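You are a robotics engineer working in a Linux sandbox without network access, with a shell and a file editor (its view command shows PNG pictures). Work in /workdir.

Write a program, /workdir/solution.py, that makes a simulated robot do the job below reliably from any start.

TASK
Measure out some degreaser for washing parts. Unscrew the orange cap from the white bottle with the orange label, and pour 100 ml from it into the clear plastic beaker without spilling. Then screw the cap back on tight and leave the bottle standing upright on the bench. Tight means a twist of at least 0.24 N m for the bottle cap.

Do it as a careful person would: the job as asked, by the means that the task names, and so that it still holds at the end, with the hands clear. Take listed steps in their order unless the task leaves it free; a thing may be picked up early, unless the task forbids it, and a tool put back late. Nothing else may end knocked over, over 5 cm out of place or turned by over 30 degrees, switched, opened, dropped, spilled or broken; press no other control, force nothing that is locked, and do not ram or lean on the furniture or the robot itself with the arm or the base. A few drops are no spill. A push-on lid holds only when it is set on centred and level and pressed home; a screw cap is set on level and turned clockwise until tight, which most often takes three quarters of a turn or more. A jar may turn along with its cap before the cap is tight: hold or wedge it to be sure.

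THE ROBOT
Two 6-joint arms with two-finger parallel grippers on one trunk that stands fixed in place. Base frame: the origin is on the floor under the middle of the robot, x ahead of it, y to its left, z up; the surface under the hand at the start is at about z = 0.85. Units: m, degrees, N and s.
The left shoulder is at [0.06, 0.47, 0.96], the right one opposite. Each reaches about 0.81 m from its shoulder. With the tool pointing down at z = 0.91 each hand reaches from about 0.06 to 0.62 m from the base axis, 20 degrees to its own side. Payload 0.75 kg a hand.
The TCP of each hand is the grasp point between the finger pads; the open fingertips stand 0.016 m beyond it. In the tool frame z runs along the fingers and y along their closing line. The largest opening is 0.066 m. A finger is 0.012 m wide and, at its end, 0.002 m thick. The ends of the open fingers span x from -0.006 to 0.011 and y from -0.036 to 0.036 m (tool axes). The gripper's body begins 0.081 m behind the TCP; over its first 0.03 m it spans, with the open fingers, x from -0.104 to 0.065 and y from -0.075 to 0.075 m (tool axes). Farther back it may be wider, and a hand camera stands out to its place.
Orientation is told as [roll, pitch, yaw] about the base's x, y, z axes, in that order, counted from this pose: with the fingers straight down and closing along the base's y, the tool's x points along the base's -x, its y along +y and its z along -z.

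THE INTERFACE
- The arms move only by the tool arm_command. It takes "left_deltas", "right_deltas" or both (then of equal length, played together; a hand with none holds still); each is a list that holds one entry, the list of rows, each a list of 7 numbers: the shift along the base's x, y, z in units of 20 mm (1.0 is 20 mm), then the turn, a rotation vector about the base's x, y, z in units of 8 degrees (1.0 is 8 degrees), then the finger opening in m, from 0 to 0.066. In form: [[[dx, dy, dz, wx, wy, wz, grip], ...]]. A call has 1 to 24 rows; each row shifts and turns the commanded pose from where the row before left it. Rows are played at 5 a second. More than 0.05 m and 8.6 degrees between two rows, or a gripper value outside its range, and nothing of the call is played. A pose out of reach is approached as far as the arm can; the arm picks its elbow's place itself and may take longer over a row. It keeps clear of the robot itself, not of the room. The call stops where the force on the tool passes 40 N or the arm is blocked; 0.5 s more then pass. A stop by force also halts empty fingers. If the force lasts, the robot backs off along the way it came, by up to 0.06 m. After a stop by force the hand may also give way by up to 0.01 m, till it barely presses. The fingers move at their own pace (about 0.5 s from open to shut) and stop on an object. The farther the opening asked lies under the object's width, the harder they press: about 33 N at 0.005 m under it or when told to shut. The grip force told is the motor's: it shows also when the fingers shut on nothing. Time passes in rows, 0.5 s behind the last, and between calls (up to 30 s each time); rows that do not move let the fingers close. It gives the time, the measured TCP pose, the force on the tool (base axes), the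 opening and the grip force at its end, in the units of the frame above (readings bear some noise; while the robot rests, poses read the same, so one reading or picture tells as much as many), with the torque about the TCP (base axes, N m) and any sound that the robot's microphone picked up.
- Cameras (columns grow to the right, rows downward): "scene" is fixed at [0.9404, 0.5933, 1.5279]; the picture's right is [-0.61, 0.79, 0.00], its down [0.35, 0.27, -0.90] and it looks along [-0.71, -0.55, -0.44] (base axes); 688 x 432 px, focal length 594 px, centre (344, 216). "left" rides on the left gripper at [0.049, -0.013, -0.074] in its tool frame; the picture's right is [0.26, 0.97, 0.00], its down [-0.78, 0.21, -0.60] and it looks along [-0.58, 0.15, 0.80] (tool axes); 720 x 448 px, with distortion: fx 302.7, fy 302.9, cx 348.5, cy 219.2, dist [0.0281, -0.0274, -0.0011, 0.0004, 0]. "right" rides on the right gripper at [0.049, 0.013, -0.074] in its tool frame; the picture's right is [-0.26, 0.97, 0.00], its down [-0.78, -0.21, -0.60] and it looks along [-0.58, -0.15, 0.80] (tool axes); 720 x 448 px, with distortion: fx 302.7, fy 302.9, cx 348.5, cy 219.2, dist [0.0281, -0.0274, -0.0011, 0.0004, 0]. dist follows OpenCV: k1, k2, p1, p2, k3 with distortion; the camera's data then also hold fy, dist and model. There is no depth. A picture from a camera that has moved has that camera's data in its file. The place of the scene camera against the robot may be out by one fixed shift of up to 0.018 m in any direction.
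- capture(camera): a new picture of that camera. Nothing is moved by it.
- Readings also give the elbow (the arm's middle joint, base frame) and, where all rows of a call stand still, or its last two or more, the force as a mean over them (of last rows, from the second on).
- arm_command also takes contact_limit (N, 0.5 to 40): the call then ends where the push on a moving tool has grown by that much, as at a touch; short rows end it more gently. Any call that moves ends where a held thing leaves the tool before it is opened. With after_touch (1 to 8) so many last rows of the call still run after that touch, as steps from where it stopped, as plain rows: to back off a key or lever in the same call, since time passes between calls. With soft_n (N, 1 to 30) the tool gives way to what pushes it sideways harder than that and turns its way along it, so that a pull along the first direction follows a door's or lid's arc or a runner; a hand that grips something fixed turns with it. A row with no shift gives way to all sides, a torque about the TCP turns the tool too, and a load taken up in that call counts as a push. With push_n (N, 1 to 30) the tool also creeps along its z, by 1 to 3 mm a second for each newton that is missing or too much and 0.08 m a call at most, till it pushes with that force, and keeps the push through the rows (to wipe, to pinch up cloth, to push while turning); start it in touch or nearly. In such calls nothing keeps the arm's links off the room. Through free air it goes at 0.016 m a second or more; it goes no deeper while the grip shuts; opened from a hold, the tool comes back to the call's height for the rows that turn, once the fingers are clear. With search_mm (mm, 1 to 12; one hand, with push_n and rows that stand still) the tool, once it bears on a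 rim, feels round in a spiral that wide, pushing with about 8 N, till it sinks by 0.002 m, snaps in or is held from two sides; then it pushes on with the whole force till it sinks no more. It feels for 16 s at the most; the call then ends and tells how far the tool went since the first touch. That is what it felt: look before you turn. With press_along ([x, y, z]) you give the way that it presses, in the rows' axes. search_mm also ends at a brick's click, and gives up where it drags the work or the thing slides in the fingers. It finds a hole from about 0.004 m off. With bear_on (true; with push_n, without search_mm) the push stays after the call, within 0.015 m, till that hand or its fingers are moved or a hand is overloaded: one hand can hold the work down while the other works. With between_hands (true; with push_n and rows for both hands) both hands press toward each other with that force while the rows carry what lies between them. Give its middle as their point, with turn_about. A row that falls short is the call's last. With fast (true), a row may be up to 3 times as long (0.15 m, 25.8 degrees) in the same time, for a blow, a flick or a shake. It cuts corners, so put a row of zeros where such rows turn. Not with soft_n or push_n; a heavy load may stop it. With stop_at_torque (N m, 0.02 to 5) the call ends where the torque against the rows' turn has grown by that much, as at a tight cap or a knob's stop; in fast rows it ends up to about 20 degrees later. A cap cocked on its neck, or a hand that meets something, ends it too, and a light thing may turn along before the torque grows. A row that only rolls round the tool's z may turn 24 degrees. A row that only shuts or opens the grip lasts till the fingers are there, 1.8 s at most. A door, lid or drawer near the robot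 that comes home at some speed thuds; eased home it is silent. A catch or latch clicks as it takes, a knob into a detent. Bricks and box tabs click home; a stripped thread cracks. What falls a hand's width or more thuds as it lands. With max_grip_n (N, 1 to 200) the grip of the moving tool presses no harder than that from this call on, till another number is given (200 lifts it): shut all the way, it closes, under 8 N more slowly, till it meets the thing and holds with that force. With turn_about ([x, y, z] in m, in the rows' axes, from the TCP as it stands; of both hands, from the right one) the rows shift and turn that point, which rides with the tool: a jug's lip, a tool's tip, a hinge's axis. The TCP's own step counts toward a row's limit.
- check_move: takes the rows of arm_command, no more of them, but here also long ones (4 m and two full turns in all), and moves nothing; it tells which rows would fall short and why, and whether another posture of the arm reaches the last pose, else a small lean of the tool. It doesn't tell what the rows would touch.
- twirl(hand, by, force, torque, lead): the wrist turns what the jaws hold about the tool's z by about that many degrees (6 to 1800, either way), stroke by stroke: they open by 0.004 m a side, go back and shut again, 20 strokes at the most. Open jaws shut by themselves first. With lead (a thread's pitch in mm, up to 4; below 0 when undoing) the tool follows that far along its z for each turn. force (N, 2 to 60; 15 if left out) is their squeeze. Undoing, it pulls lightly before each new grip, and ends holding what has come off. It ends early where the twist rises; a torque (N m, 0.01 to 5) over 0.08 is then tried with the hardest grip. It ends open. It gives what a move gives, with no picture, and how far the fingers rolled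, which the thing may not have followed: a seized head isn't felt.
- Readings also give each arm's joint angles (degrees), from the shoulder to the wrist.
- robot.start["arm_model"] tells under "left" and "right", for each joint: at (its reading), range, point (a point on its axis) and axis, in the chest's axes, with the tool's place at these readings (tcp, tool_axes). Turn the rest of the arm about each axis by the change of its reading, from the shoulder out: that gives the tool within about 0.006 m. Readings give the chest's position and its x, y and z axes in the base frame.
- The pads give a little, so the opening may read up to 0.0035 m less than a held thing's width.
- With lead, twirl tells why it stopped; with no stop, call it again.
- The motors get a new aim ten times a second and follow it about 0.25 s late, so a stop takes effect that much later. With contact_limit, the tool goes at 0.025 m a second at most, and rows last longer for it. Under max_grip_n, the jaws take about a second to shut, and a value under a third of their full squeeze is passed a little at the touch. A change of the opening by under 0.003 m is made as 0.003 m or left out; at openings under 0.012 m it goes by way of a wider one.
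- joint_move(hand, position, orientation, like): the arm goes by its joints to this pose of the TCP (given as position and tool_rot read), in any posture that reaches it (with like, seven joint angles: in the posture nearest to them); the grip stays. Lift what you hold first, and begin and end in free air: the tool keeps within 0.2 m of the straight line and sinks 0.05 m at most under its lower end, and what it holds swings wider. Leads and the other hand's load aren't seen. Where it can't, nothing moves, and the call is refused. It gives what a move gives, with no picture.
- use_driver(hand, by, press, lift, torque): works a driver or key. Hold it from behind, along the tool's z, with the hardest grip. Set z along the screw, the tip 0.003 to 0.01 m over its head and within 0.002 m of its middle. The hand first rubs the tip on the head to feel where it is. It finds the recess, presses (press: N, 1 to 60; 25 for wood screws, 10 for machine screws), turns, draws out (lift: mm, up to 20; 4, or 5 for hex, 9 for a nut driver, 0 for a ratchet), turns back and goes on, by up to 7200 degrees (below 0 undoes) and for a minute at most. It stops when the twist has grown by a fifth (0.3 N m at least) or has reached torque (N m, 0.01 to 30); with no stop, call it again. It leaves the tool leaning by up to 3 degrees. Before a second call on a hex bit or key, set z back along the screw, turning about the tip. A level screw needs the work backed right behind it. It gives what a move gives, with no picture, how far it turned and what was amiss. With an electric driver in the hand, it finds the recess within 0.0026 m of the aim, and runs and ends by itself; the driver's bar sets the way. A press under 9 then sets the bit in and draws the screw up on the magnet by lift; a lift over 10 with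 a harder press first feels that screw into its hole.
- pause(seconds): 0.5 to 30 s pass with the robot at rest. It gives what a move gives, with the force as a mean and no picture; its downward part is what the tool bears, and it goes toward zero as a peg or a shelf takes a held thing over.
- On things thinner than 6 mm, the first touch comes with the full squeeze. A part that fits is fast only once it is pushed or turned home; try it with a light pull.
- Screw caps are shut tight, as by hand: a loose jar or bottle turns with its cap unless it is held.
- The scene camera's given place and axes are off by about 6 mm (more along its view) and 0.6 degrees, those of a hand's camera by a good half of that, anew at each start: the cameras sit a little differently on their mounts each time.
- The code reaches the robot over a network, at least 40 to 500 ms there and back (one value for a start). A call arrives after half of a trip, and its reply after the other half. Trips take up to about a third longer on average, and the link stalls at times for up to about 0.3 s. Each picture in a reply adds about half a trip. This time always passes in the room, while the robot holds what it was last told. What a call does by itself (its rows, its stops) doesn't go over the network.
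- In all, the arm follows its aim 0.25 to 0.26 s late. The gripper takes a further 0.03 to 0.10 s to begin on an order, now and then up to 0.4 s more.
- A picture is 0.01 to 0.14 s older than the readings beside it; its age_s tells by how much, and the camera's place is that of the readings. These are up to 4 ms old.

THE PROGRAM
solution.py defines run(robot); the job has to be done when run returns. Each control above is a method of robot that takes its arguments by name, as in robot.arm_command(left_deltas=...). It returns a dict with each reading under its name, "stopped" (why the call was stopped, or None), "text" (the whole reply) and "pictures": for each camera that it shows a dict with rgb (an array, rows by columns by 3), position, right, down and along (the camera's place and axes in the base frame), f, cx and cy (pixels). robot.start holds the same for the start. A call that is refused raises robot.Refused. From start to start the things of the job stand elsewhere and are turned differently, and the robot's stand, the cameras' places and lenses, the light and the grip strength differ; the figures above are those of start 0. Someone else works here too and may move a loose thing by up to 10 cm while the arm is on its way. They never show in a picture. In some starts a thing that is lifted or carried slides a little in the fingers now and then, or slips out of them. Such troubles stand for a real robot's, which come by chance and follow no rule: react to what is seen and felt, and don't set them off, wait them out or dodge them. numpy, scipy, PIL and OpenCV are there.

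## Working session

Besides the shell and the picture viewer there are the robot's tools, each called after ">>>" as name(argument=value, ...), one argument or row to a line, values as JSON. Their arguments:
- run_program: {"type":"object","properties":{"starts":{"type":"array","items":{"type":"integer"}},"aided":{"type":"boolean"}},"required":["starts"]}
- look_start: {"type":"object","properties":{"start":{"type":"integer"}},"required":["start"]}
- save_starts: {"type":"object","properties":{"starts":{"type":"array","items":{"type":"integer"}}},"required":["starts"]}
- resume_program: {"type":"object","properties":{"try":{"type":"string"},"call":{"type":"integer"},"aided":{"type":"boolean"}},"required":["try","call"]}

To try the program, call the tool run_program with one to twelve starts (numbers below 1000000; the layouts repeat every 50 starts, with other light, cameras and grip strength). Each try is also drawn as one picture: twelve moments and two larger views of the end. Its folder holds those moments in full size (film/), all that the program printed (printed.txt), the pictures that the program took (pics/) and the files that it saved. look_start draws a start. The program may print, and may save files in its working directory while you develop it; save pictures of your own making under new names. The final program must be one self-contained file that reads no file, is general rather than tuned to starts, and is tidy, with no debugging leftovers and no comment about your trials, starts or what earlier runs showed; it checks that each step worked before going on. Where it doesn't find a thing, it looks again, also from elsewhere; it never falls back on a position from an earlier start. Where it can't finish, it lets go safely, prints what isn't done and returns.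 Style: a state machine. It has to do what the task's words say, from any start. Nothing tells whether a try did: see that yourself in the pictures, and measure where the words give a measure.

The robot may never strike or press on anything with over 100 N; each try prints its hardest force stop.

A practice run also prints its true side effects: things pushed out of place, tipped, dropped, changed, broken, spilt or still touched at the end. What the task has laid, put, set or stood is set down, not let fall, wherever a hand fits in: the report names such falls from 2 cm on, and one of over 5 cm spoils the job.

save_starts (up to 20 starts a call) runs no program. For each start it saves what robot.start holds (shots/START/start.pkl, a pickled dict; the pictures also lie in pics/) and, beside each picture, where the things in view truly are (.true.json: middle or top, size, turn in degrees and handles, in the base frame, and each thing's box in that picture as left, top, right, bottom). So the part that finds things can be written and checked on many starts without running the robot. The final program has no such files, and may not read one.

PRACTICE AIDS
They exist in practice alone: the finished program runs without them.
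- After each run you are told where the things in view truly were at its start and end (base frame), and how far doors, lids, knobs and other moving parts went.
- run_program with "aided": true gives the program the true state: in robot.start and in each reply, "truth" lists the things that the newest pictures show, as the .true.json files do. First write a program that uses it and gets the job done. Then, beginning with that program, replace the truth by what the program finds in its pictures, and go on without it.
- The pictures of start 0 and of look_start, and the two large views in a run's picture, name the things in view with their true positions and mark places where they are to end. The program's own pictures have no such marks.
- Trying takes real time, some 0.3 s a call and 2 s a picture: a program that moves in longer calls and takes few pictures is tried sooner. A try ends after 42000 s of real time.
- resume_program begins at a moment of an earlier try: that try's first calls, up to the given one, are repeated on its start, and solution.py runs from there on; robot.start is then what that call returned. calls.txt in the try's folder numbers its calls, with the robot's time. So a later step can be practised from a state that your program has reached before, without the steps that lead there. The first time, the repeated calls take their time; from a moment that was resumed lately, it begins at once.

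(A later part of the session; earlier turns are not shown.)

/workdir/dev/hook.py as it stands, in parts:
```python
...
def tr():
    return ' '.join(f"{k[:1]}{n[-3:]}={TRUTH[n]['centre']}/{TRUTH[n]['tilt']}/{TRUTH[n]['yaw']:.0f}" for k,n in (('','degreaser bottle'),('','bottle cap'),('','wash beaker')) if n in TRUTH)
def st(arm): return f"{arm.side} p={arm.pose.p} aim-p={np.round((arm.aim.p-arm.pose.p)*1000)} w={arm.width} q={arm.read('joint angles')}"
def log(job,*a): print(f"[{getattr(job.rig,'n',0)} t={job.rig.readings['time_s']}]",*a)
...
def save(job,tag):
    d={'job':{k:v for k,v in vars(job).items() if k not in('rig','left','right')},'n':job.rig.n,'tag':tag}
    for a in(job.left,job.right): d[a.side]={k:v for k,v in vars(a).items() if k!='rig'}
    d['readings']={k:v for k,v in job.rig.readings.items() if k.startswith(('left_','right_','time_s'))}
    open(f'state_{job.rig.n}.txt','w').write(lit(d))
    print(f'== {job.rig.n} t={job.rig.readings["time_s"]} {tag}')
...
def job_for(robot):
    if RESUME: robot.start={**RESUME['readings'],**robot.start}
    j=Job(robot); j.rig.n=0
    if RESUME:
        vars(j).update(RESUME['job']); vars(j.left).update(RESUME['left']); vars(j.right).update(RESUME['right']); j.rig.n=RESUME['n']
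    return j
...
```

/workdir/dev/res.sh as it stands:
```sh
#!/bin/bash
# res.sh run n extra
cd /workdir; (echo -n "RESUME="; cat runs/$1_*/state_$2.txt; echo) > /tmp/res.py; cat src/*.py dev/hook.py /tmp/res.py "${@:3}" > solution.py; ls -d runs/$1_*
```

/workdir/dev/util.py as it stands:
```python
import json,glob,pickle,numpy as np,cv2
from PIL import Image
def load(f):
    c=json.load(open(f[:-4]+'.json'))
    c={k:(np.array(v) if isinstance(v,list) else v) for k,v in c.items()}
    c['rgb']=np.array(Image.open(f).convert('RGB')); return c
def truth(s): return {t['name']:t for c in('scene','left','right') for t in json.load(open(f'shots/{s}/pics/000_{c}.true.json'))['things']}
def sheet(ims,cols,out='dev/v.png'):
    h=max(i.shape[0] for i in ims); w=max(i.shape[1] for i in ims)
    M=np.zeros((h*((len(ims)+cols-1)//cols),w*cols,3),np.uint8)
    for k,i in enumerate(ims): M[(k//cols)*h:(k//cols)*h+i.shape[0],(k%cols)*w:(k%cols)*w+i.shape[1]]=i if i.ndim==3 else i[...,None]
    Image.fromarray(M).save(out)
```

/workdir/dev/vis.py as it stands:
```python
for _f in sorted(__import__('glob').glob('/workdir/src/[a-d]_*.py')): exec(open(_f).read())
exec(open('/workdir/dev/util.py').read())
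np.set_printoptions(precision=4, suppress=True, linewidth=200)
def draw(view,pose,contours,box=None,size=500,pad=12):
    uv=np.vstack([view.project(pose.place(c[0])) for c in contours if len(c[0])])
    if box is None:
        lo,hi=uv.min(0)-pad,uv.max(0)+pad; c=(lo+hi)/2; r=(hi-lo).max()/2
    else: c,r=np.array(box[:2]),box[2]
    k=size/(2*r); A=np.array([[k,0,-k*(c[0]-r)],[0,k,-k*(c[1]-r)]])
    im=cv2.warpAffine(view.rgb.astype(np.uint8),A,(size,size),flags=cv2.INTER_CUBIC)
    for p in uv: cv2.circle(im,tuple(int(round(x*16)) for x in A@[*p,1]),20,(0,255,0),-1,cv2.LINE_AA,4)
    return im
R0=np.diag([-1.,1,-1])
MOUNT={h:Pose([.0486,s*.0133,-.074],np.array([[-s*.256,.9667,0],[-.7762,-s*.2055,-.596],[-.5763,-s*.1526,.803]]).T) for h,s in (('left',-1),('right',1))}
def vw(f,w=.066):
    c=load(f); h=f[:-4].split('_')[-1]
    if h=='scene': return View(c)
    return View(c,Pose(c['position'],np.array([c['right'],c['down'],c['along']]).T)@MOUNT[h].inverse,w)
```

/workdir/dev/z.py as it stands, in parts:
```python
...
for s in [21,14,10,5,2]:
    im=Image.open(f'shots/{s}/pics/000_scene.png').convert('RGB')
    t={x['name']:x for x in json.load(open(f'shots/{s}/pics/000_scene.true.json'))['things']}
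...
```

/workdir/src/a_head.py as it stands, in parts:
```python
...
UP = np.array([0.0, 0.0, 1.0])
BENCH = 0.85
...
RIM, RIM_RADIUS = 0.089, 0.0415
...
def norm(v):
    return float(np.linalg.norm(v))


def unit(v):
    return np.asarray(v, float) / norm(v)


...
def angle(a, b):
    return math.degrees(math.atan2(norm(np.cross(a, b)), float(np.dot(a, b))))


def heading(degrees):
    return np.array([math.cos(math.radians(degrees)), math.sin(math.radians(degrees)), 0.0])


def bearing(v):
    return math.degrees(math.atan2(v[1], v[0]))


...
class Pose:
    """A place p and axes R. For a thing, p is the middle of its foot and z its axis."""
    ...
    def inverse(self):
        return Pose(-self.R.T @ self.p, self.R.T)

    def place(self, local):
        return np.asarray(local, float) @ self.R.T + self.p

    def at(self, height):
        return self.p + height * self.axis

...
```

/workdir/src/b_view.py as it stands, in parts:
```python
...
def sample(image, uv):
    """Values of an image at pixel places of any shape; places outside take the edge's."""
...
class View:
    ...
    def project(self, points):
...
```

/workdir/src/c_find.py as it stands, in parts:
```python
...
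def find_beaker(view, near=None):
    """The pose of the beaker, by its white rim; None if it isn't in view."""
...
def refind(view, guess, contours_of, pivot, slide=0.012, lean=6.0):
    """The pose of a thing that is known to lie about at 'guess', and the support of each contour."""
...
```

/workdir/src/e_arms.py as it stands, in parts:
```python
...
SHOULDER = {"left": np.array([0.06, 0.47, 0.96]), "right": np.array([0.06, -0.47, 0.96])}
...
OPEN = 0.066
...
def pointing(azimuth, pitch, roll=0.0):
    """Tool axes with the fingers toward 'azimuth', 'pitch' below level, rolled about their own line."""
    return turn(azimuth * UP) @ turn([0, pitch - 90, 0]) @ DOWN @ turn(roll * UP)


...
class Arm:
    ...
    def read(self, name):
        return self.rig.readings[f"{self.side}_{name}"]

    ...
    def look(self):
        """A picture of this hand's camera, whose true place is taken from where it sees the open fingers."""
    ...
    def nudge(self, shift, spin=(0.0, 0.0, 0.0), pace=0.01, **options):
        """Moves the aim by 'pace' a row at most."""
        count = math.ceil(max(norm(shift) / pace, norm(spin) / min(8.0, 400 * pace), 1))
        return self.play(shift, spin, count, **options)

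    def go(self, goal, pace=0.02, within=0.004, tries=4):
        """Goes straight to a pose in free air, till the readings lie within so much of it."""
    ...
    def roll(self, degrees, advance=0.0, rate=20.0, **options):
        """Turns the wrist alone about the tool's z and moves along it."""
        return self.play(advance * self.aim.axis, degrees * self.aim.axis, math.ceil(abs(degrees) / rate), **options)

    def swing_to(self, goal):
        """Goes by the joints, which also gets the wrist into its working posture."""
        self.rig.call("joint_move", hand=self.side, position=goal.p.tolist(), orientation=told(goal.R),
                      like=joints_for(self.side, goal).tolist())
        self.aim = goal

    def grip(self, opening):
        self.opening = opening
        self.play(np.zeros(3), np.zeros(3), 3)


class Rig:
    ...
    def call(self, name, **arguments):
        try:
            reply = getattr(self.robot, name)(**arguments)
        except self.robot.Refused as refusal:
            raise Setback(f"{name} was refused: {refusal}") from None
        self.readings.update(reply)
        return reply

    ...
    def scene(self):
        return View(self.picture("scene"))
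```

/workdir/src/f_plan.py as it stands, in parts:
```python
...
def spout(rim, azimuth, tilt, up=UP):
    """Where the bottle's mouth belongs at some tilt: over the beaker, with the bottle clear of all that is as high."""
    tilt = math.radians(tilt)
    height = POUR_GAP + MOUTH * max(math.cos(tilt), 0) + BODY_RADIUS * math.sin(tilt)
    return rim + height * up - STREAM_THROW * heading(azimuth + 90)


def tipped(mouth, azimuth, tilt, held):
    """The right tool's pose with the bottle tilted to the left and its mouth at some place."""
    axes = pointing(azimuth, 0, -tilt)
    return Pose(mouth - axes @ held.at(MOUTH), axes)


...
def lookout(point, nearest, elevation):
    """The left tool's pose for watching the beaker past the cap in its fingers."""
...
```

View /workdir/dev/v.png

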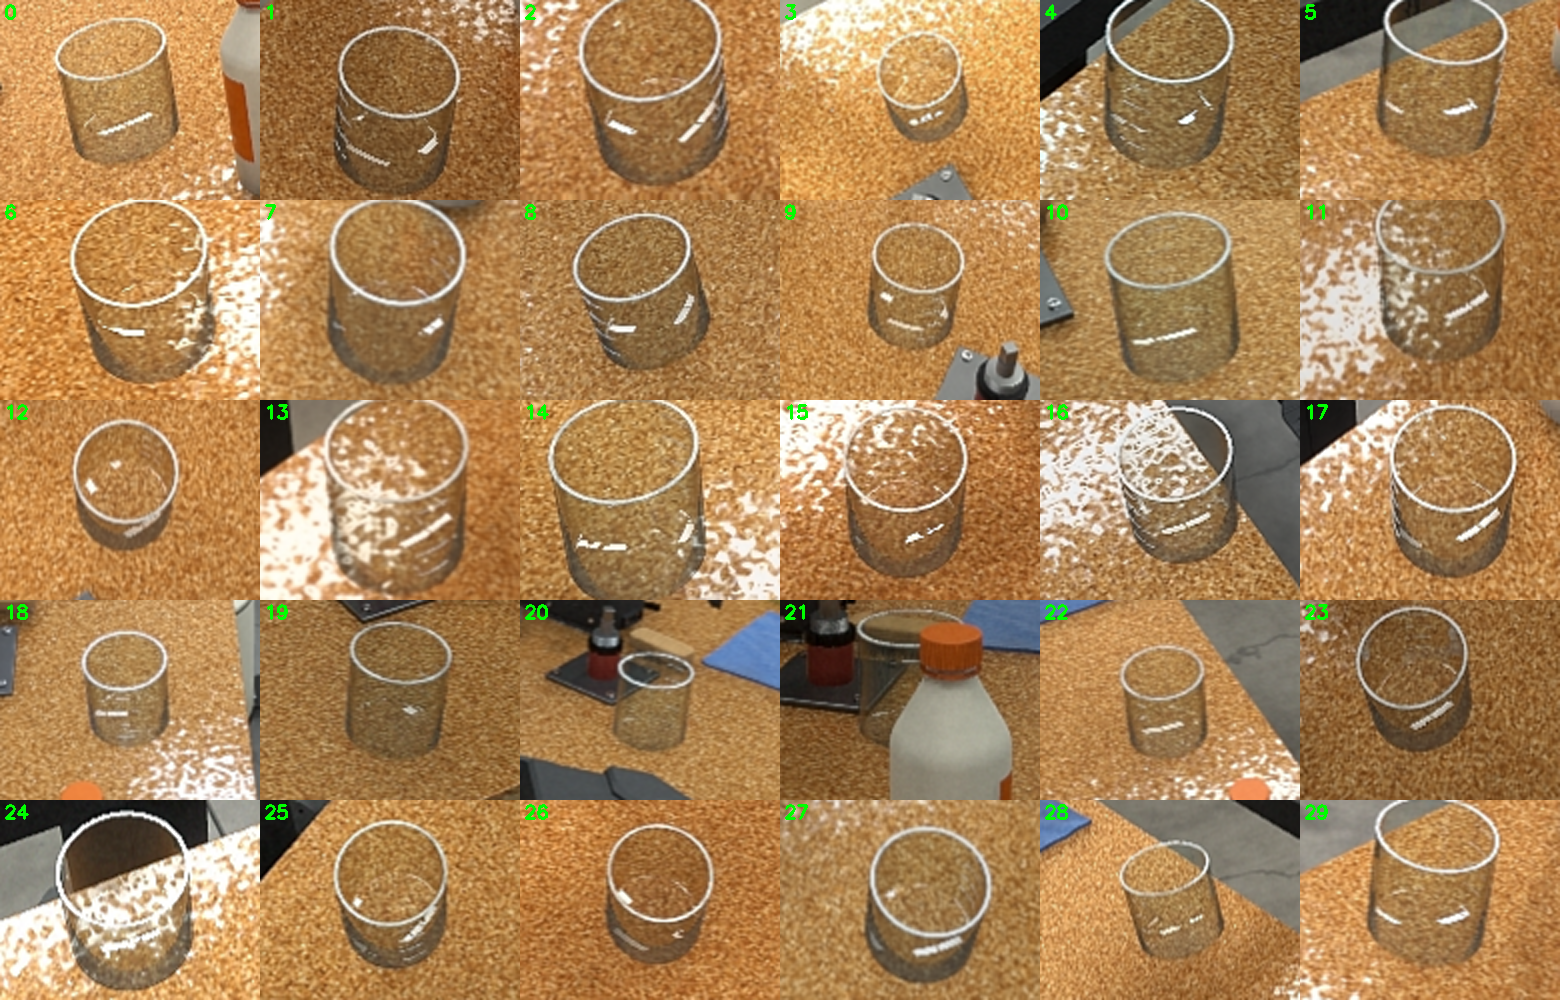

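```bash
cd /workdir; cat >> dev/util.py <<'E'
COL=[(0,0,0),(230,25,75),(60,180,75),(0,130,200),(245,130,48),(145,30,180),(70,200,200),(240,50,230),(128,128,0),(128,0,0),(0,0,128),(128,128,128)]
def plot(curves,w=780,h=420,xstep=5,title=''):
    im=np.full((h,w,3),255,np.uint8); xs=np.concatenate([c[0] for c in curves]); ys=np.concatenate([c[1] for c in curves])
    x0,x1,y0,y1=xs.min(),xs.max(),np.nanmin(ys),np.nanmax(ys)+1e-9
    X=lambda x:(np.asarray(x)-x0)/(x1-x0)*(w-50)+45; Y=lambda y:h-20-(np.asarray(y)-y0)/(y1-y0)*(h-30)
    for x in np.arange(np.ceil(x0/xstep)*xstep,x1,xstep): cv2.line(im,(int(X(x)),0),(int(X(x)),h-18),(220,)*3); cv2.putText(im,f'{x:g}',(int(X(x))-8,h-5),0,.4,(0,0,0))
    st=10**np.floor(np.log10((y1-y0)/2.5))
    if (y1-y0)/st>12: st*=2
    for y in np.arange(np.ceil(y0/st)*st,y1,st): cv2.line(im,(45,int(Y(y))),(w,int(Y(y))),(220,)*3); cv2.putText(im,f'{y:.3g}',(0,int(Y(y))+4),0,.4,(0,0,0))
    for k,c in enumerate(curves):
        cv2.polylines(im,[np.round(np.c_[X(c[0]),Y(np.nan_to_num(c[1]))]*16).astype(np.int32)],False,COL[k%12],1,cv2.LINE_AA,4)
        if len(c)>2: cv2.putText(im,str(c[2]),(w-60,14+14*k),0,.45,COL[k%12])
    cv2.putText(im,title,(60,14),0,.5,(0,0,0)); return im
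E
cat > dev/t.py <<'E'
exec(open('dev/vis.py').read())
hs=np.arange(-.008,.05,.00025)
def wall(v,b,mid,r=.0405,span=50):
    a=np.radians(bearing(b.inverse.place(v.eye))+mid+np.arange(-span,span+1,1.))
    P=np.stack(np.broadcast_arrays(r*np.cos(a)[None],r*np.sin(a)[None],hs[:,None]),-1)
    return np.log(sample(v.smooth,v.project(b.place(P)))+15)
C=[[],[],[],[]]
ref=None
for n in (223,231,236,240,245,249,253,258,264):
    v=vw(f'runs/031_start0/pics/{n}_left.png',.032)
    b=find_beaker(v,np.array([.51,-.17,.85])); b,s=refind(v,b,beaker,RIM,.004,4)
    W=[wall(v,b,m) for m in (0,180)]
    if ref is None: ref=W; continue
    for k in (0,1):
        d=W[k]-ref[k]
        C[k].append((hs*1000,np.median(d[...,2]-d[...,0],1),n)); C[2+k].append((hs*1000,np.median(d.mean(2),1)))
sheet([plot(c,title=t) for c,t in zip(C,('near b-r','far b-r','near lum','far lum'))],2)
E
python dev/t.py
```

```text
(no output)
```

View /workdir/dev/v.png

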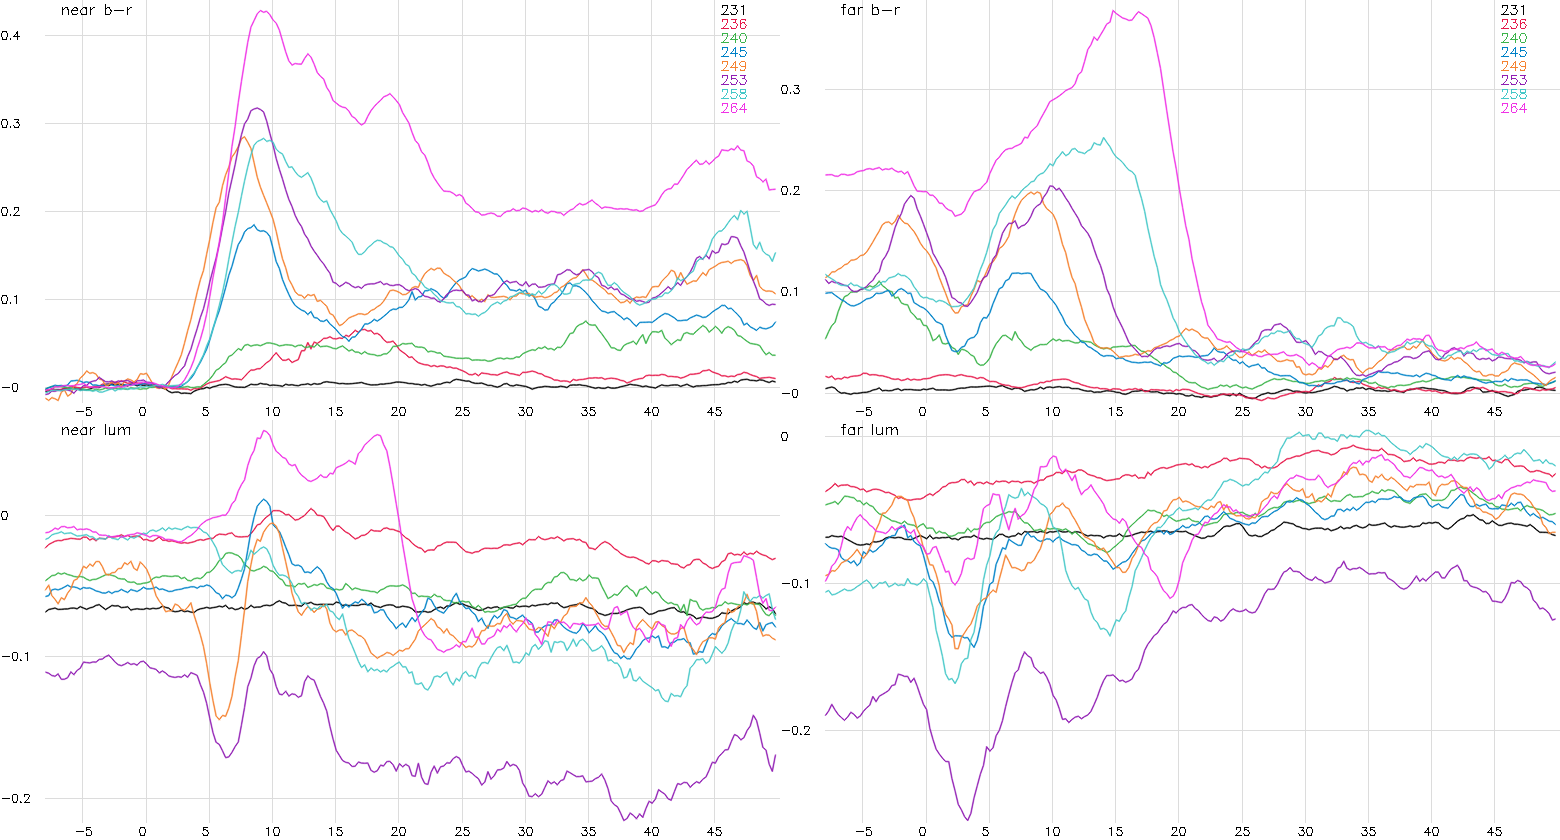

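```bash
cd /workdir; cat > dev/t.py <<'E'
exec(open('dev/vis.py').read())
hs=np.arange(.095,-.003,-.00025)
ims=[]
def un(v,b,yaw):
    r=np.interp(hs,[0,.09],[.041,.042])[:,None]
    a=np.radians(yaw+np.arange(-180,180,.5))
    P=np.stack(np.broadcast_arrays(r*np.cos(a)[None],r*np.sin(a)[None],hs[:,None]),-1)
    return np.log(sample(v.rgb,v.project(b.place(P)))[...,2]+15)
acc=[]
for s in range(30):
    t=truth(s)['wash beaker']; v=vw(f'shots/{s}/pics/000_scene.png'); b=find_beaker(v)
    if b is None: continue
    b,_=refind(v,b,beaker,RIM,.004,2)
    U=un(v,b,t['yaw']); U=U-cv2.GaussianBlur(U,(0,0),10)
    a=t['yaw']+np.arange(-180,180,.5)-bearing(v.eye-b.p); w=np.clip(np.cos(np.radians(a)),0,1)
    acc.append((np.clip(U,-.4,.6)*w,w))
M=sum(a for a,_ in acc)/(sum(w for _,w in acc)+1e-6)
im=np.clip(128+M*500,0,255).astype(np.uint8); im=cv2.resize(im,None,fx=2,fy=2)
for h in range(0,95,10): y=int((.095-h/1000)/.00025*2); cv2.line(im,(0,y),(20,y),255); cv2.putText(im,str(h),(22,y+4),0,.4,255)
sheet([im],1); np.save('/tmp/M.npy',M)
E
python dev/t.py
```

```text
(no output)
```

View /workdir/dev/v.png

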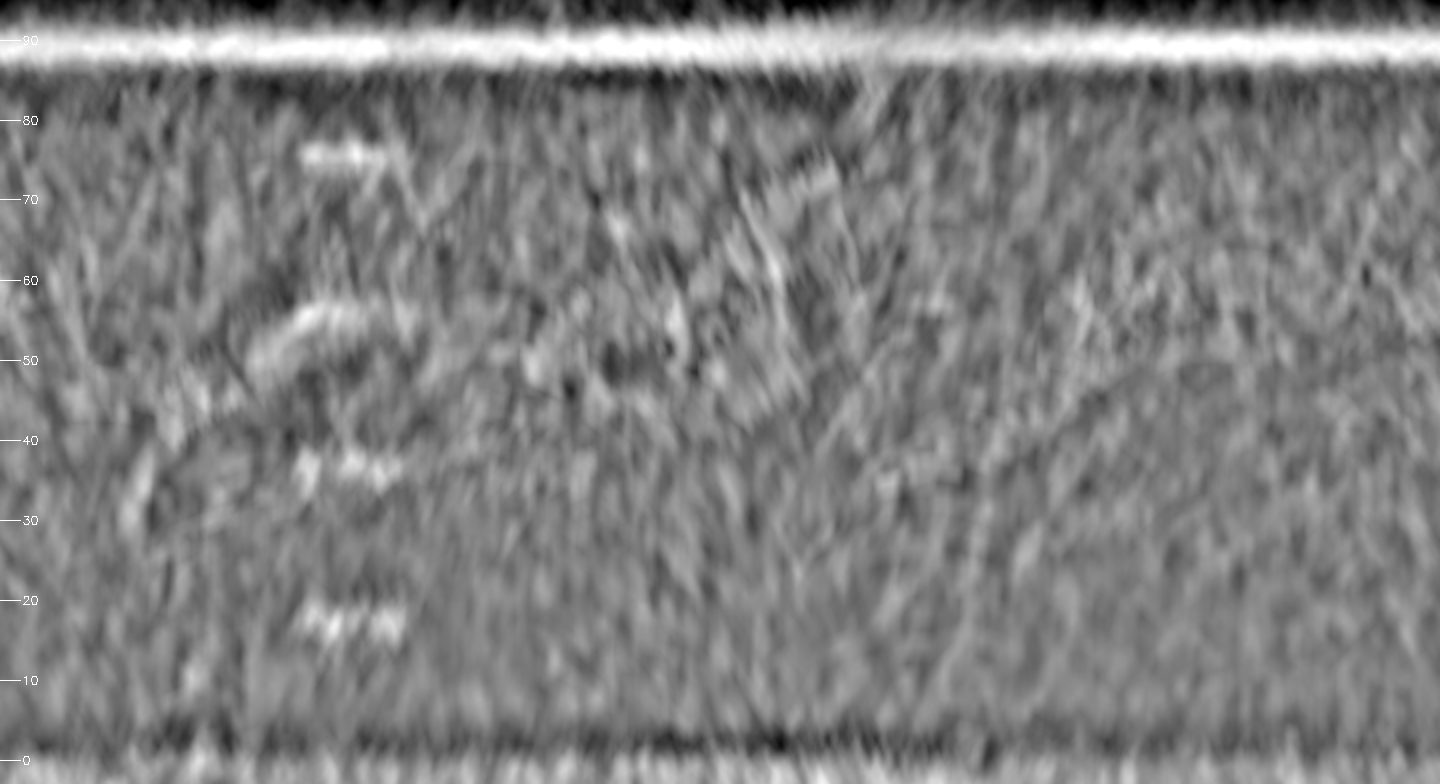

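```bash
cd /workdir; cat > dev/e7.py <<'E'
def run(robot):
    j=job_for(robot); L,R=j.left,j.right; rim,az=j.rim,j.az
    R.go(tipped(spout(rim,az,40)+.04*UP,az,40,j.held),.012,.01,2)
    R.go(tipped(spout(rim,az,0)+.04*UP+[-.05,-.05,0],az,0,j.held),.012,.01,2)
    foot=np.array([*(j.beaker_at+j.to_room)[:2],BENCH])
    v=L.look(); b=find_beaker(v,foot); b,_=refind(v,b,beaker,RIM,.004,4)
    for d,e in ((.2,22),(.2,45)):
        g=lookout(b.at(.035),d,e); L.go(g,.015,.006); v=L.look(); log(j,norm(v.eye-b.p),st(L))
    a=bearing(b.p-SHOULDER['left'])
    L.swing_to(Pose(b.at(.10)-.09*heading(a),pointing(a,35)))
    L.go(Pose(b.at(.086)-.08*heading(a),pointing(a,35)),.01,.003)
    L.look()
    L.nudge(.09*heading(a),pace=.03); j.rig.call('pause',seconds=6); j.rig.scene(); log(j,tr())
E
dev/res.sh 031 225 dev/e7.py
```

```text
runs/031_start0
```

>>> resume_program(
  try="031_start0",
  call=225,
  aided=true,
)

```text
start 0: the program ran to its end; ended at 331 s after 20 calls; force stops 0; side effects: degreaser is still touched; degreaser/cap is still touched; picture: runs/032_start0/film.png
truly, at the start (base frame, m): degreaser bottle middle [0.462, -0.044, 0.944], turned 11.0 degrees; wash beaker middle [0.512, -0.183, 0.895], turned -12.0 degrees; bottle cap middle [0.462, -0.044, 1.033], turned 11.0 degrees; test lead plug middle [0.591, 0.516, 0.855], turned 96.0 degrees; lock ring middle [0.6, -0.38, 0.9], turned -90.0 degrees
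truly, at the end (base frame, m): degreaser bottle middle [0.458, -0.246, 1.099], turned 5.0 degrees; wash beaker middle [0.529, -0.213, 0.895], turned -11.0 degrees; bottle cap middle [0.496, -0.167, 0.934], turned -150.0 degrees; left brake handle middle [0.683, -0.063, 0.862], turned to -0.0 degrees (shut 0.0, open 22.0); lock ring middle [0.6, -0.38, 0.9], turned -90.0 degrees; left brake lever middle [0.702, 0.002, 0.865], turned -90.0 degrees; brake lever lead middle [0.699, 0.008, 0.855]; left brake plug middle [0.718, 0.026, 0.854], turned 26.0 degrees; left barrel adjuster middle [0.752, 0.012, 0.865], turned to 0.0 degrees (shut 0.0, open 1800.0); nail brush middle [0.57, -0.47, 0.867], turned -5.0 degrees; wrapped motor power lead middle [0.787, -0.023, 0.86]; cable band middle [0.785, -0.017, 0.863], turned -90.0 degrees; right brake lever middle [0.725, 0.08, 0.865], turned -90.0 degrees; motor signal cable middle [0.795, -0.003, 0.858]; brake lever lead middle [0.743, 0.072, 0.855]; speed sensor lead middle [0.794, 0.004, 0.86]
truly, parts that move: left brake handle turns from 0 (shut) to 22 (open) degrees: -0 at the start, -0 to -0 on the way, -0 at the end; right brake handle turns from 0 (shut) to 22 (open) degrees: -0 at the start, -0 to -0 on the way, -0 at the end; left barrel adjuster turns from 0 (shut) to 1800 (open) degrees: 0 at the start, 0 to 0 on the way, 0 at the end
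[234 t=309.1] 0.21970102983658946 left p=[ 0.4081 -0.1161  0.9159] aim-p=[ 1. -4. 11.] w=0.0317 q=[66.3, 45.6, 0.0, 61.6, -47.4, 34.7, -33.8]
[238 t=315.2] 0.3574613163564881 left p=[ 0.4038 -0.0245  1.0492] aim-p=[-0.  4. 33.] w=0.0317 q=[56.4, 31.4, 0.0, 51.2, -4.0, 68.2, -95.6]
  [243] !! arm_command ['left hand out of reach, approached as far as the arm can: row 2 (row 2: joint 2 at its end (1 is at the shoulder); short by 0.006 m and 0.0 degrees)']
[245 t=330.1] tle=[0.458, -0.246, 1.099]/4/5 cap=[0.496, -0.167, 0.934]/58/-150 ker=[0.529, -0.213, 0.895]/0/-11
```

```bash
cd /workdir; cat > dev/dump.py <<'E'
def dump(j):
    L,R=j.left,j.right
    foot=np.array([*(j.beaker_at+j.to_room)[:2],BENCH])
    L.grip(OPEN)
    v=L.look(); b=find_beaker(v,foot); b,_=refind(v,b,beaker,RIM,.004,4)
    a=bearing(b.p-SHOULDER['left'])
    L.grip(.04)
    g=lambda h:Pose(b.at(h)+.041*heading(a+90),pointing(a,40))
    L.swing_to(g(.14)); L.go(g(.125),.01,.003)
    v=L.look(); b2=find_beaker(v,foot); b=b2 or b
    L.go(g(.078),.008,.003); L.grip(0); log(j,st(L))
    L.go(g(.2),.01,.01)
    L.go(Pose(b.at(.2)-.15*heading(a),pointing(a,10)),.02,.01)
    L.roll(165 if L.wrist>0 else -165); j.rig.call('pause',seconds=8); j.rig.scene(); log(j,tr())
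E
cat > dev/e7.py <<'E'
def run(robot):
    j=job_for(robot); L,R=j.left,j.right; rim,az=j.rim,j.az
    R.go(tipped(spout(rim,az,40)+.04*UP,az,40,j.held),.012,.01,2)
    R.go(tipped(spout(rim,az,0)+.04*UP+[0,-.15,0],az,0,j.held),.012,.01,2)
    dump(j)
E
dev/res.sh 031 225 dev/dump.py dev/e7.py
```

```text
runs/031_start0
```

>>> resume_program(
  try="031_start0",
  call=225,
  aided=true,
)

```text
start 0: the program crashed; ended at 309 s after 8 calls; force stops 0; side effects: degreaser is still touched; picture: runs/033_start0/film.png
truly, at the start (base frame, m): degreaser bottle middle [0.462, -0.044, 0.944], turned 11.0 degrees; wash beaker middle [0.512, -0.183, 0.895], turned -12.0 degrees; bottle cap middle [0.462, -0.044, 1.033], turned 11.0 degrees; test lead plug middle [0.591, 0.516, 0.855], turned 96.0 degrees; lock ring middle [0.6, -0.38, 0.9], turned -90.0 degrees
truly, at the end (base frame, m): degreaser bottle middle [0.507, -0.347, 1.099], turned 5.0 degrees; wash beaker middle [0.512, -0.183, 0.895], turned -12.0 degrees; bottle cap middle [0.386, -0.062, 0.858], turned 141.0 degrees; lock ring middle [0.6, -0.38, 0.9], turned -90.0 degrees; nail brush middle [0.57, -0.47, 0.867], turned -5.0 degrees; left brake handle middle [0.683, -0.063, 0.862], turned to -0.0 degrees (shut 0.0, open 22.0); tin lid middle [0.8, -0.38, 0.876], turned -80.0 degrees; microfibre cloth middle [0.43, -0.612, 0.853], its own corners [[0.32, -0.517, 0.854], [0.334, -0.719, 0.853], [0.538, -0.707, 0.855], [0.525, -0.502, 0.856]], 100% lying open; grease tin middle [0.8, -0.38, 0.864], turned -80.0 degrees; charging plug middle [0.68, -0.603, 0.856], turned 97.0 degrees; bike battery middle [0.815, -0.51, 0.895], turned -90.0 degrees
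truly, parts that move: left brake handle turns from 0 (shut) to 22 (open) degrees: -0 at the start, -0 to -0 on the way, -0 at the end
Traceback (most recent call last):
  File "solution.py", line 1122, in run
    dump(j)
    ~~~~^^^
  File "solution.py", line 1112, in dump
    L.swing_to(g(.14)); L.go(g(.125),.01,.003)
    ~~~~~~~~~~^^^^^^^^
  File "solution.py", line 672, in swing_to
    like=joints_for(self.side, goal).tolist())
         ^^^^^^^^^^^^^^^^^^^^^^^^^^^^^^^^^^
AttributeError: 'NoneType' object has no attribute 'tolist'
```

```bash
cd /workdir; cat > dev/e7.py <<'E'
def empty(j):
    L,R=j.left,j.right; rim,az=j.rim,j.az
    away=rim+[-.02,-.13,.09]
    R.go(tipped(spout(rim,az,55)+.03*UP,az,55,j.held),.012,.01,2)
    R.go(tipped(spout(away,az,55),az,55,j.held),.012,.01,2)
    R.go(tipped(spout(away,az,90),az,90,j.held),.012,.01,2)
    R.roll(-45); j.rig.call('pause',seconds=25); log(j,tr())
def run(robot):
    empty(job_for(robot))
E
dev/res.sh 031 225 dev/e7.py
```

```text
runs/031_start0
```

>>> resume_program(
  try="031_start0",
  call=225,
)

```text
start 0: the program ran to its end; ended at 335 s after 8 calls; force stops 0; side effects: degreaser tipped; spilled 190 ml or g; spilled 7 ml, which were soaked up; degreaser is still touched; degreaser/cap is still touched; something was spilt; picture: runs/034_start0/film.png
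truly, at the start (base frame, m): degreaser bottle middle [0.462, -0.044, 0.944], turned 11.0 degrees; wash beaker middle [0.512, -0.183, 0.895], turned -12.0 degrees; bottle cap middle [0.462, -0.044, 1.033], turned 11.0 degrees; test lead plug middle [0.591, 0.516, 0.855], turned 96.0 degrees; lock ring middle [0.6, -0.38, 0.9], turned -90.0 degrees
truly, at the end (base frame, m): degreaser bottle middle [0.504, -0.422, 1.101], turned 9.0 degrees; wash beaker middle [0.512, -0.183, 0.895], turned -12.0 degrees; bottle cap middle [0.38, -0.069, 0.955], turned 111.0 degrees; lock ring middle [0.6, -0.38, 0.9], turned -90.0 degrees; nail brush middle [0.57, -0.47, 0.867], turned -5.0 degrees; yellow harness brake connector middle [0.599, 0.139, 0.865], turned -60.0 degrees; microfibre cloth middle [0.43, -0.612, 0.853], its own corners [[0.32, -0.517, 0.854], [0.334, -0.719, 0.853], [0.538, -0.707, 0.855], [0.526, -0.502, 0.853]], 100% lying open; left brake handle middle [0.683, -0.063, 0.862], turned to -0.0 degrees (shut 0.0, open 22.0); right brake handle middle [0.663, 0.055, 0.862], turned to -0.0 degrees (shut 0.0, open 22.0); green harness display connector middle [0.62, 0.151, 0.876], turned -59.0 degrees; yellow-ringed harness brake connector middle [0.607, 0.178, 0.864], turned -121.0 degrees; charging plug middle [0.68, -0.603, 0.856], turned 97.0 degrees; left brake lever middle [0.702, 0.002, 0.865], turned -90.0 degrees; harness main connector middle [0.644, 0.137, 0.856], turned 56.0 degrees; wiring harness middle [0.595, 0.189, 0.857], turned 163.0 degrees; harness cable middle [0.64, 0.168, 0.859]
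truly, parts that move: left brake handle turns from 0 (shut) to 22 (open) degrees: -0 at the start, -0 to -0 on the way, -0 at the end; right brake handle turns from 0 (shut) to 22 (open) degrees: -0 at the start, -0 to -0 on the way, -0 at the end
[233 t=334.5]
```

```bash
cd /workdir; dev/res.sh 031 156 dev/e7.py
```

```text
runs/031_start0
```

>>> resume_program(
  try="031_start0",
  call=156,
)

```text
start 0: the program ran to its end; ended at 245 s after 8 calls; force stops 0; side effects: degreaser tipped; spilled 260 ml or g; spilled 20 ml, which were soaked up; degreaser is still touched; degreaser/cap is still touched; something was spilt; picture: runs/035_start0/film.png
truly, at the start (base frame, m): degreaser bottle middle [0.462, -0.044, 0.944], turned 11.0 degrees; wash beaker middle [0.512, -0.183, 0.895], turned -12.0 degrees; bottle cap middle [0.462, -0.044, 1.033], turned 11.0 degrees; test lead plug middle [0.591, 0.516, 0.855], turned 96.0 degrees; lock ring middle [0.6, -0.38, 0.9], turned -90.0 degrees
truly, at the end (base frame, m): degreaser bottle middle [0.504, -0.422, 1.102], turned 9.0 degrees; wash beaker middle [0.512, -0.183, 0.895], turned -12.0 degrees; bottle cap middle [0.38, -0.069, 0.959], turned 110.0 degrees; lock ring middle [0.6, -0.38, 0.9], turned -90.0 degrees; nail brush middle [0.57, -0.47, 0.867], turned -5.0 degrees; yellow harness brake connector middle [0.599, 0.139, 0.865], turned -60.0 degrees; microfibre cloth middle [0.43, -0.612, 0.853], its own corners [[0.32, -0.517, 0.853], [0.334, -0.719, 0.853], [0.538, -0.707, 0.855], [0.526, -0.502, 0.853]], 100% lying open; left brake handle middle [0.683, -0.063, 0.862], turned to -0.0 degrees (shut 0.0, open 22.0); right brake handle middle [0.663, 0.055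, 0.862], turned to -0.0 degrees (shut 0.0, open 22.0); green harness display connector middle [0.62, 0.151, 0.876], turned -59.0 degrees; brake lever lead middle [0.699, 0.008, 0.855]; yellow-ringed harness brake connector middle [0.607, 0.178, 0.864], turned -121.0 degrees; charging plug middle [0.68, -0.603, 0.856], turned 97.0 degrees; left brake lever middle [0.702, 0.002, 0.865], turned -90.0 degrees; harness main connector middle [0.644, 0.137, 0.856], turned 56.0 degrees; wiring harness middle [0.595, 0.189, 0.857], turned 163.0 degrees
truly, parts that move: left brake handle turns from 0 (shut) to 22 (open) degrees: -0 at the start, -0 to -0 on the way, -0 at the end; right brake handle turns from 0 (shut) to 22 (open) degrees: -0 at the start, -0 to -0 on the way, -0 at the end; left barrel adjuster turns from 0 (shut) to 1800 (open) degrees: 0 at the start, 0 to 0 on the way, 0 at the end
[164 t=244.8]
```

```bash
cd /workdir
ls runs/032_start0/pics; cat > dev/t.py <<'E'
exec(open('dev/vis.py').read())
def upright(v,b,size=520,half=.062):
    c=b.at(.045); s=unit(c-v.eye); side=unit(np.cross(s,b.axis)); up=np.cross(side,s)
    g=np.linspace(-half,half,size); X,Y=np.meshgrid(g,-g)
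    uv=v.project(c+X[...,None]*side+Y[...,None]*up).astype(np.float32)
    return cv2.remap(v.rgb,uv,None,cv2.INTER_CUBIC)
ims=[]
for f in sorted(glob.glob('runs/032_start0/pics/*left.png'))[:3]:
    v=vw(f,.032)
    b=find_beaker(v,np.array([.51,-.17,.85])); b,s=refind(v,b,beaker,RIM,.004,4); print(b.p,b.axis,s,norm(b.p-v.eye),90-angle(v.eye-b.p,b.axis))
    ims.append(upright(v,b))
d=[np.dstack([np.clip(290+250*(np.log(np.abs(i[...,2])+15)-np.log(np.abs(i[...,0])+15)),0,255)]*3) for i in ims]
sheet([np.clip(i,0,255).astype(np.uint8) for i in ims+d],3)
E
python dev/t.py
```

```text
267_scene.json
267_scene.png
273_left.json
273_left.png
276_left.json
276_left.png
281_left.json
281_left.png
285_left.json
285_left.png
289_scene.json
289_scene.png
[ 0.5137 -0.1718  0.8396] [-0.0085 -0.0674  0.9977] [0.9971452272600598, 0.6699609900674512] 0.28663757022684155 34.38390984559632
[ 0.5265 -0.1812  0.8441] [-0.0242 -0.0551  0.9982] [0.7964145545330312, 0.6294569455344101] 0.2295400029634007 27.889744320288408
[ 0.506  -0.1728  0.8376] [-0.0019 -0.0459  0.9989] [1.0, 0.7679261115362059] 0.35801867346631056 48.14532969212881
```

View /workdir/dev/v.png

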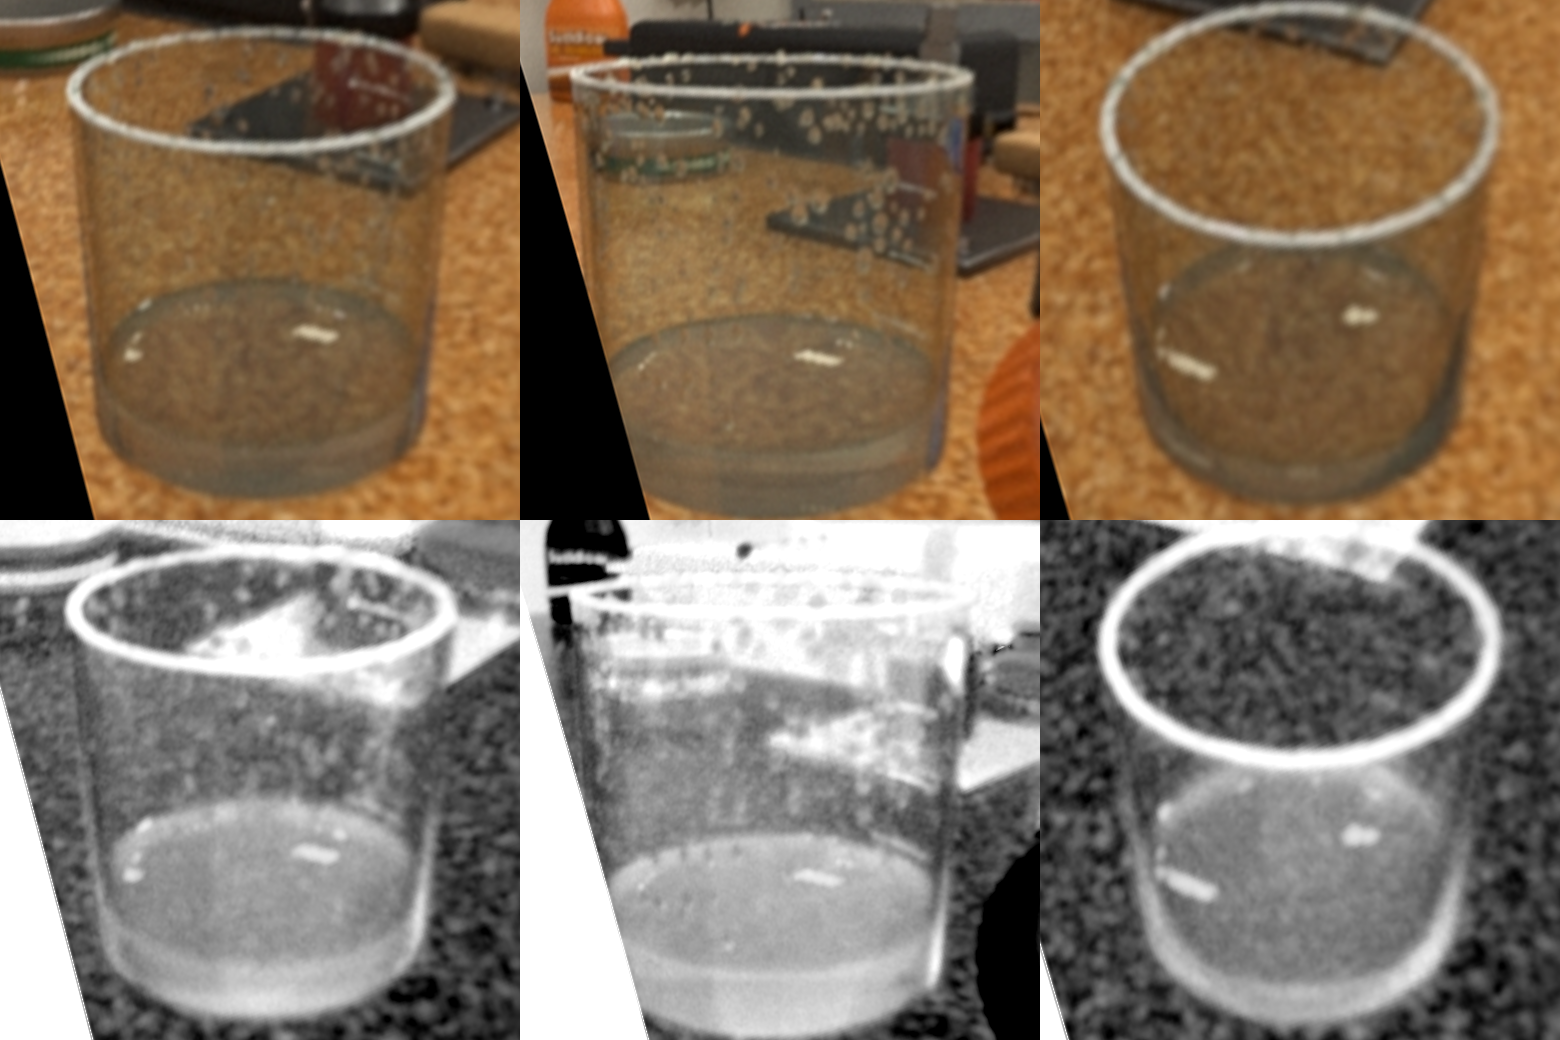

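```bash
cd /workdir; cat > dev/t.py <<'E'
exec(open('dev/vis.py').read())
hs=np.arange(-.008,.03,.00025)
def wall(v,b,mid,r=.041,span=45):
    a=np.radians(bearing(b.inverse.place(v.eye))+mid+np.arange(-span,span+1,1.))
    P=np.stack(np.broadcast_arrays(r*np.cos(a)[None],r*np.sin(a)[None],hs[:,None]),-1)
    return np.log(sample(v.smooth,v.project(b.place(P)))+15)
rs=np.arange(.034,.05,.0002)
def side(v,b,s,h0,h1):
    e=b.inverse.place(v.eye); 
    H=np.arange(h0,h1,.001)
    a=np.radians(bearing(e))+s*np.arccos(rs/norm(e[:2]))
    P=np.stack(np.broadcast_arrays((rs*np.cos(a))[:,None],(rs*np.sin(a))[:,None],H[None]),-1)
    return np.log(sample(v.smooth,v.project(b.place(P)))+15)
C=[[] for _ in range(6)]
for f in ['031_start0/pics/178','031_start0/pics/223','031_start0/pics/231','032_start0/pics/273','032_start0/pics/276','032_start0/pics/281']:
    v=vw(f'runs/{f}_left.png',.032)
    b=find_beaker(v,np.array([.51,-.17,.85])); b,s=refind(v,b,beaker,RIM,.004,4)
    d=wall(v,b,0); C[0].append((hs*1000,np.median(d[...,2]-d[...,0],1),f[-3:])); C[1].append((hs*1000,np.median(d.mean(2),1)))
    for k,(h0,h1) in enumerate(((.004,.018),(.035,.06))):
      for s in (1,-1):
        d=side(v,b,s,h0,h1); C[2+2*k].append((s*(rs*1000-34),np.median(d[...,2]-d[...,0],1))); C[3+2*k].append((s*(rs*1000-34),np.median(d.mean(2),1)))
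sheet([plot(c,h=320,xstep=2,title=t) for c,t in zip(C,('near b-r','near lum','side low b-r (r-34)','side low lum','side mid b-r','side mid lum'))],2)
E
python dev/t.py
```

```text
(no output)
```

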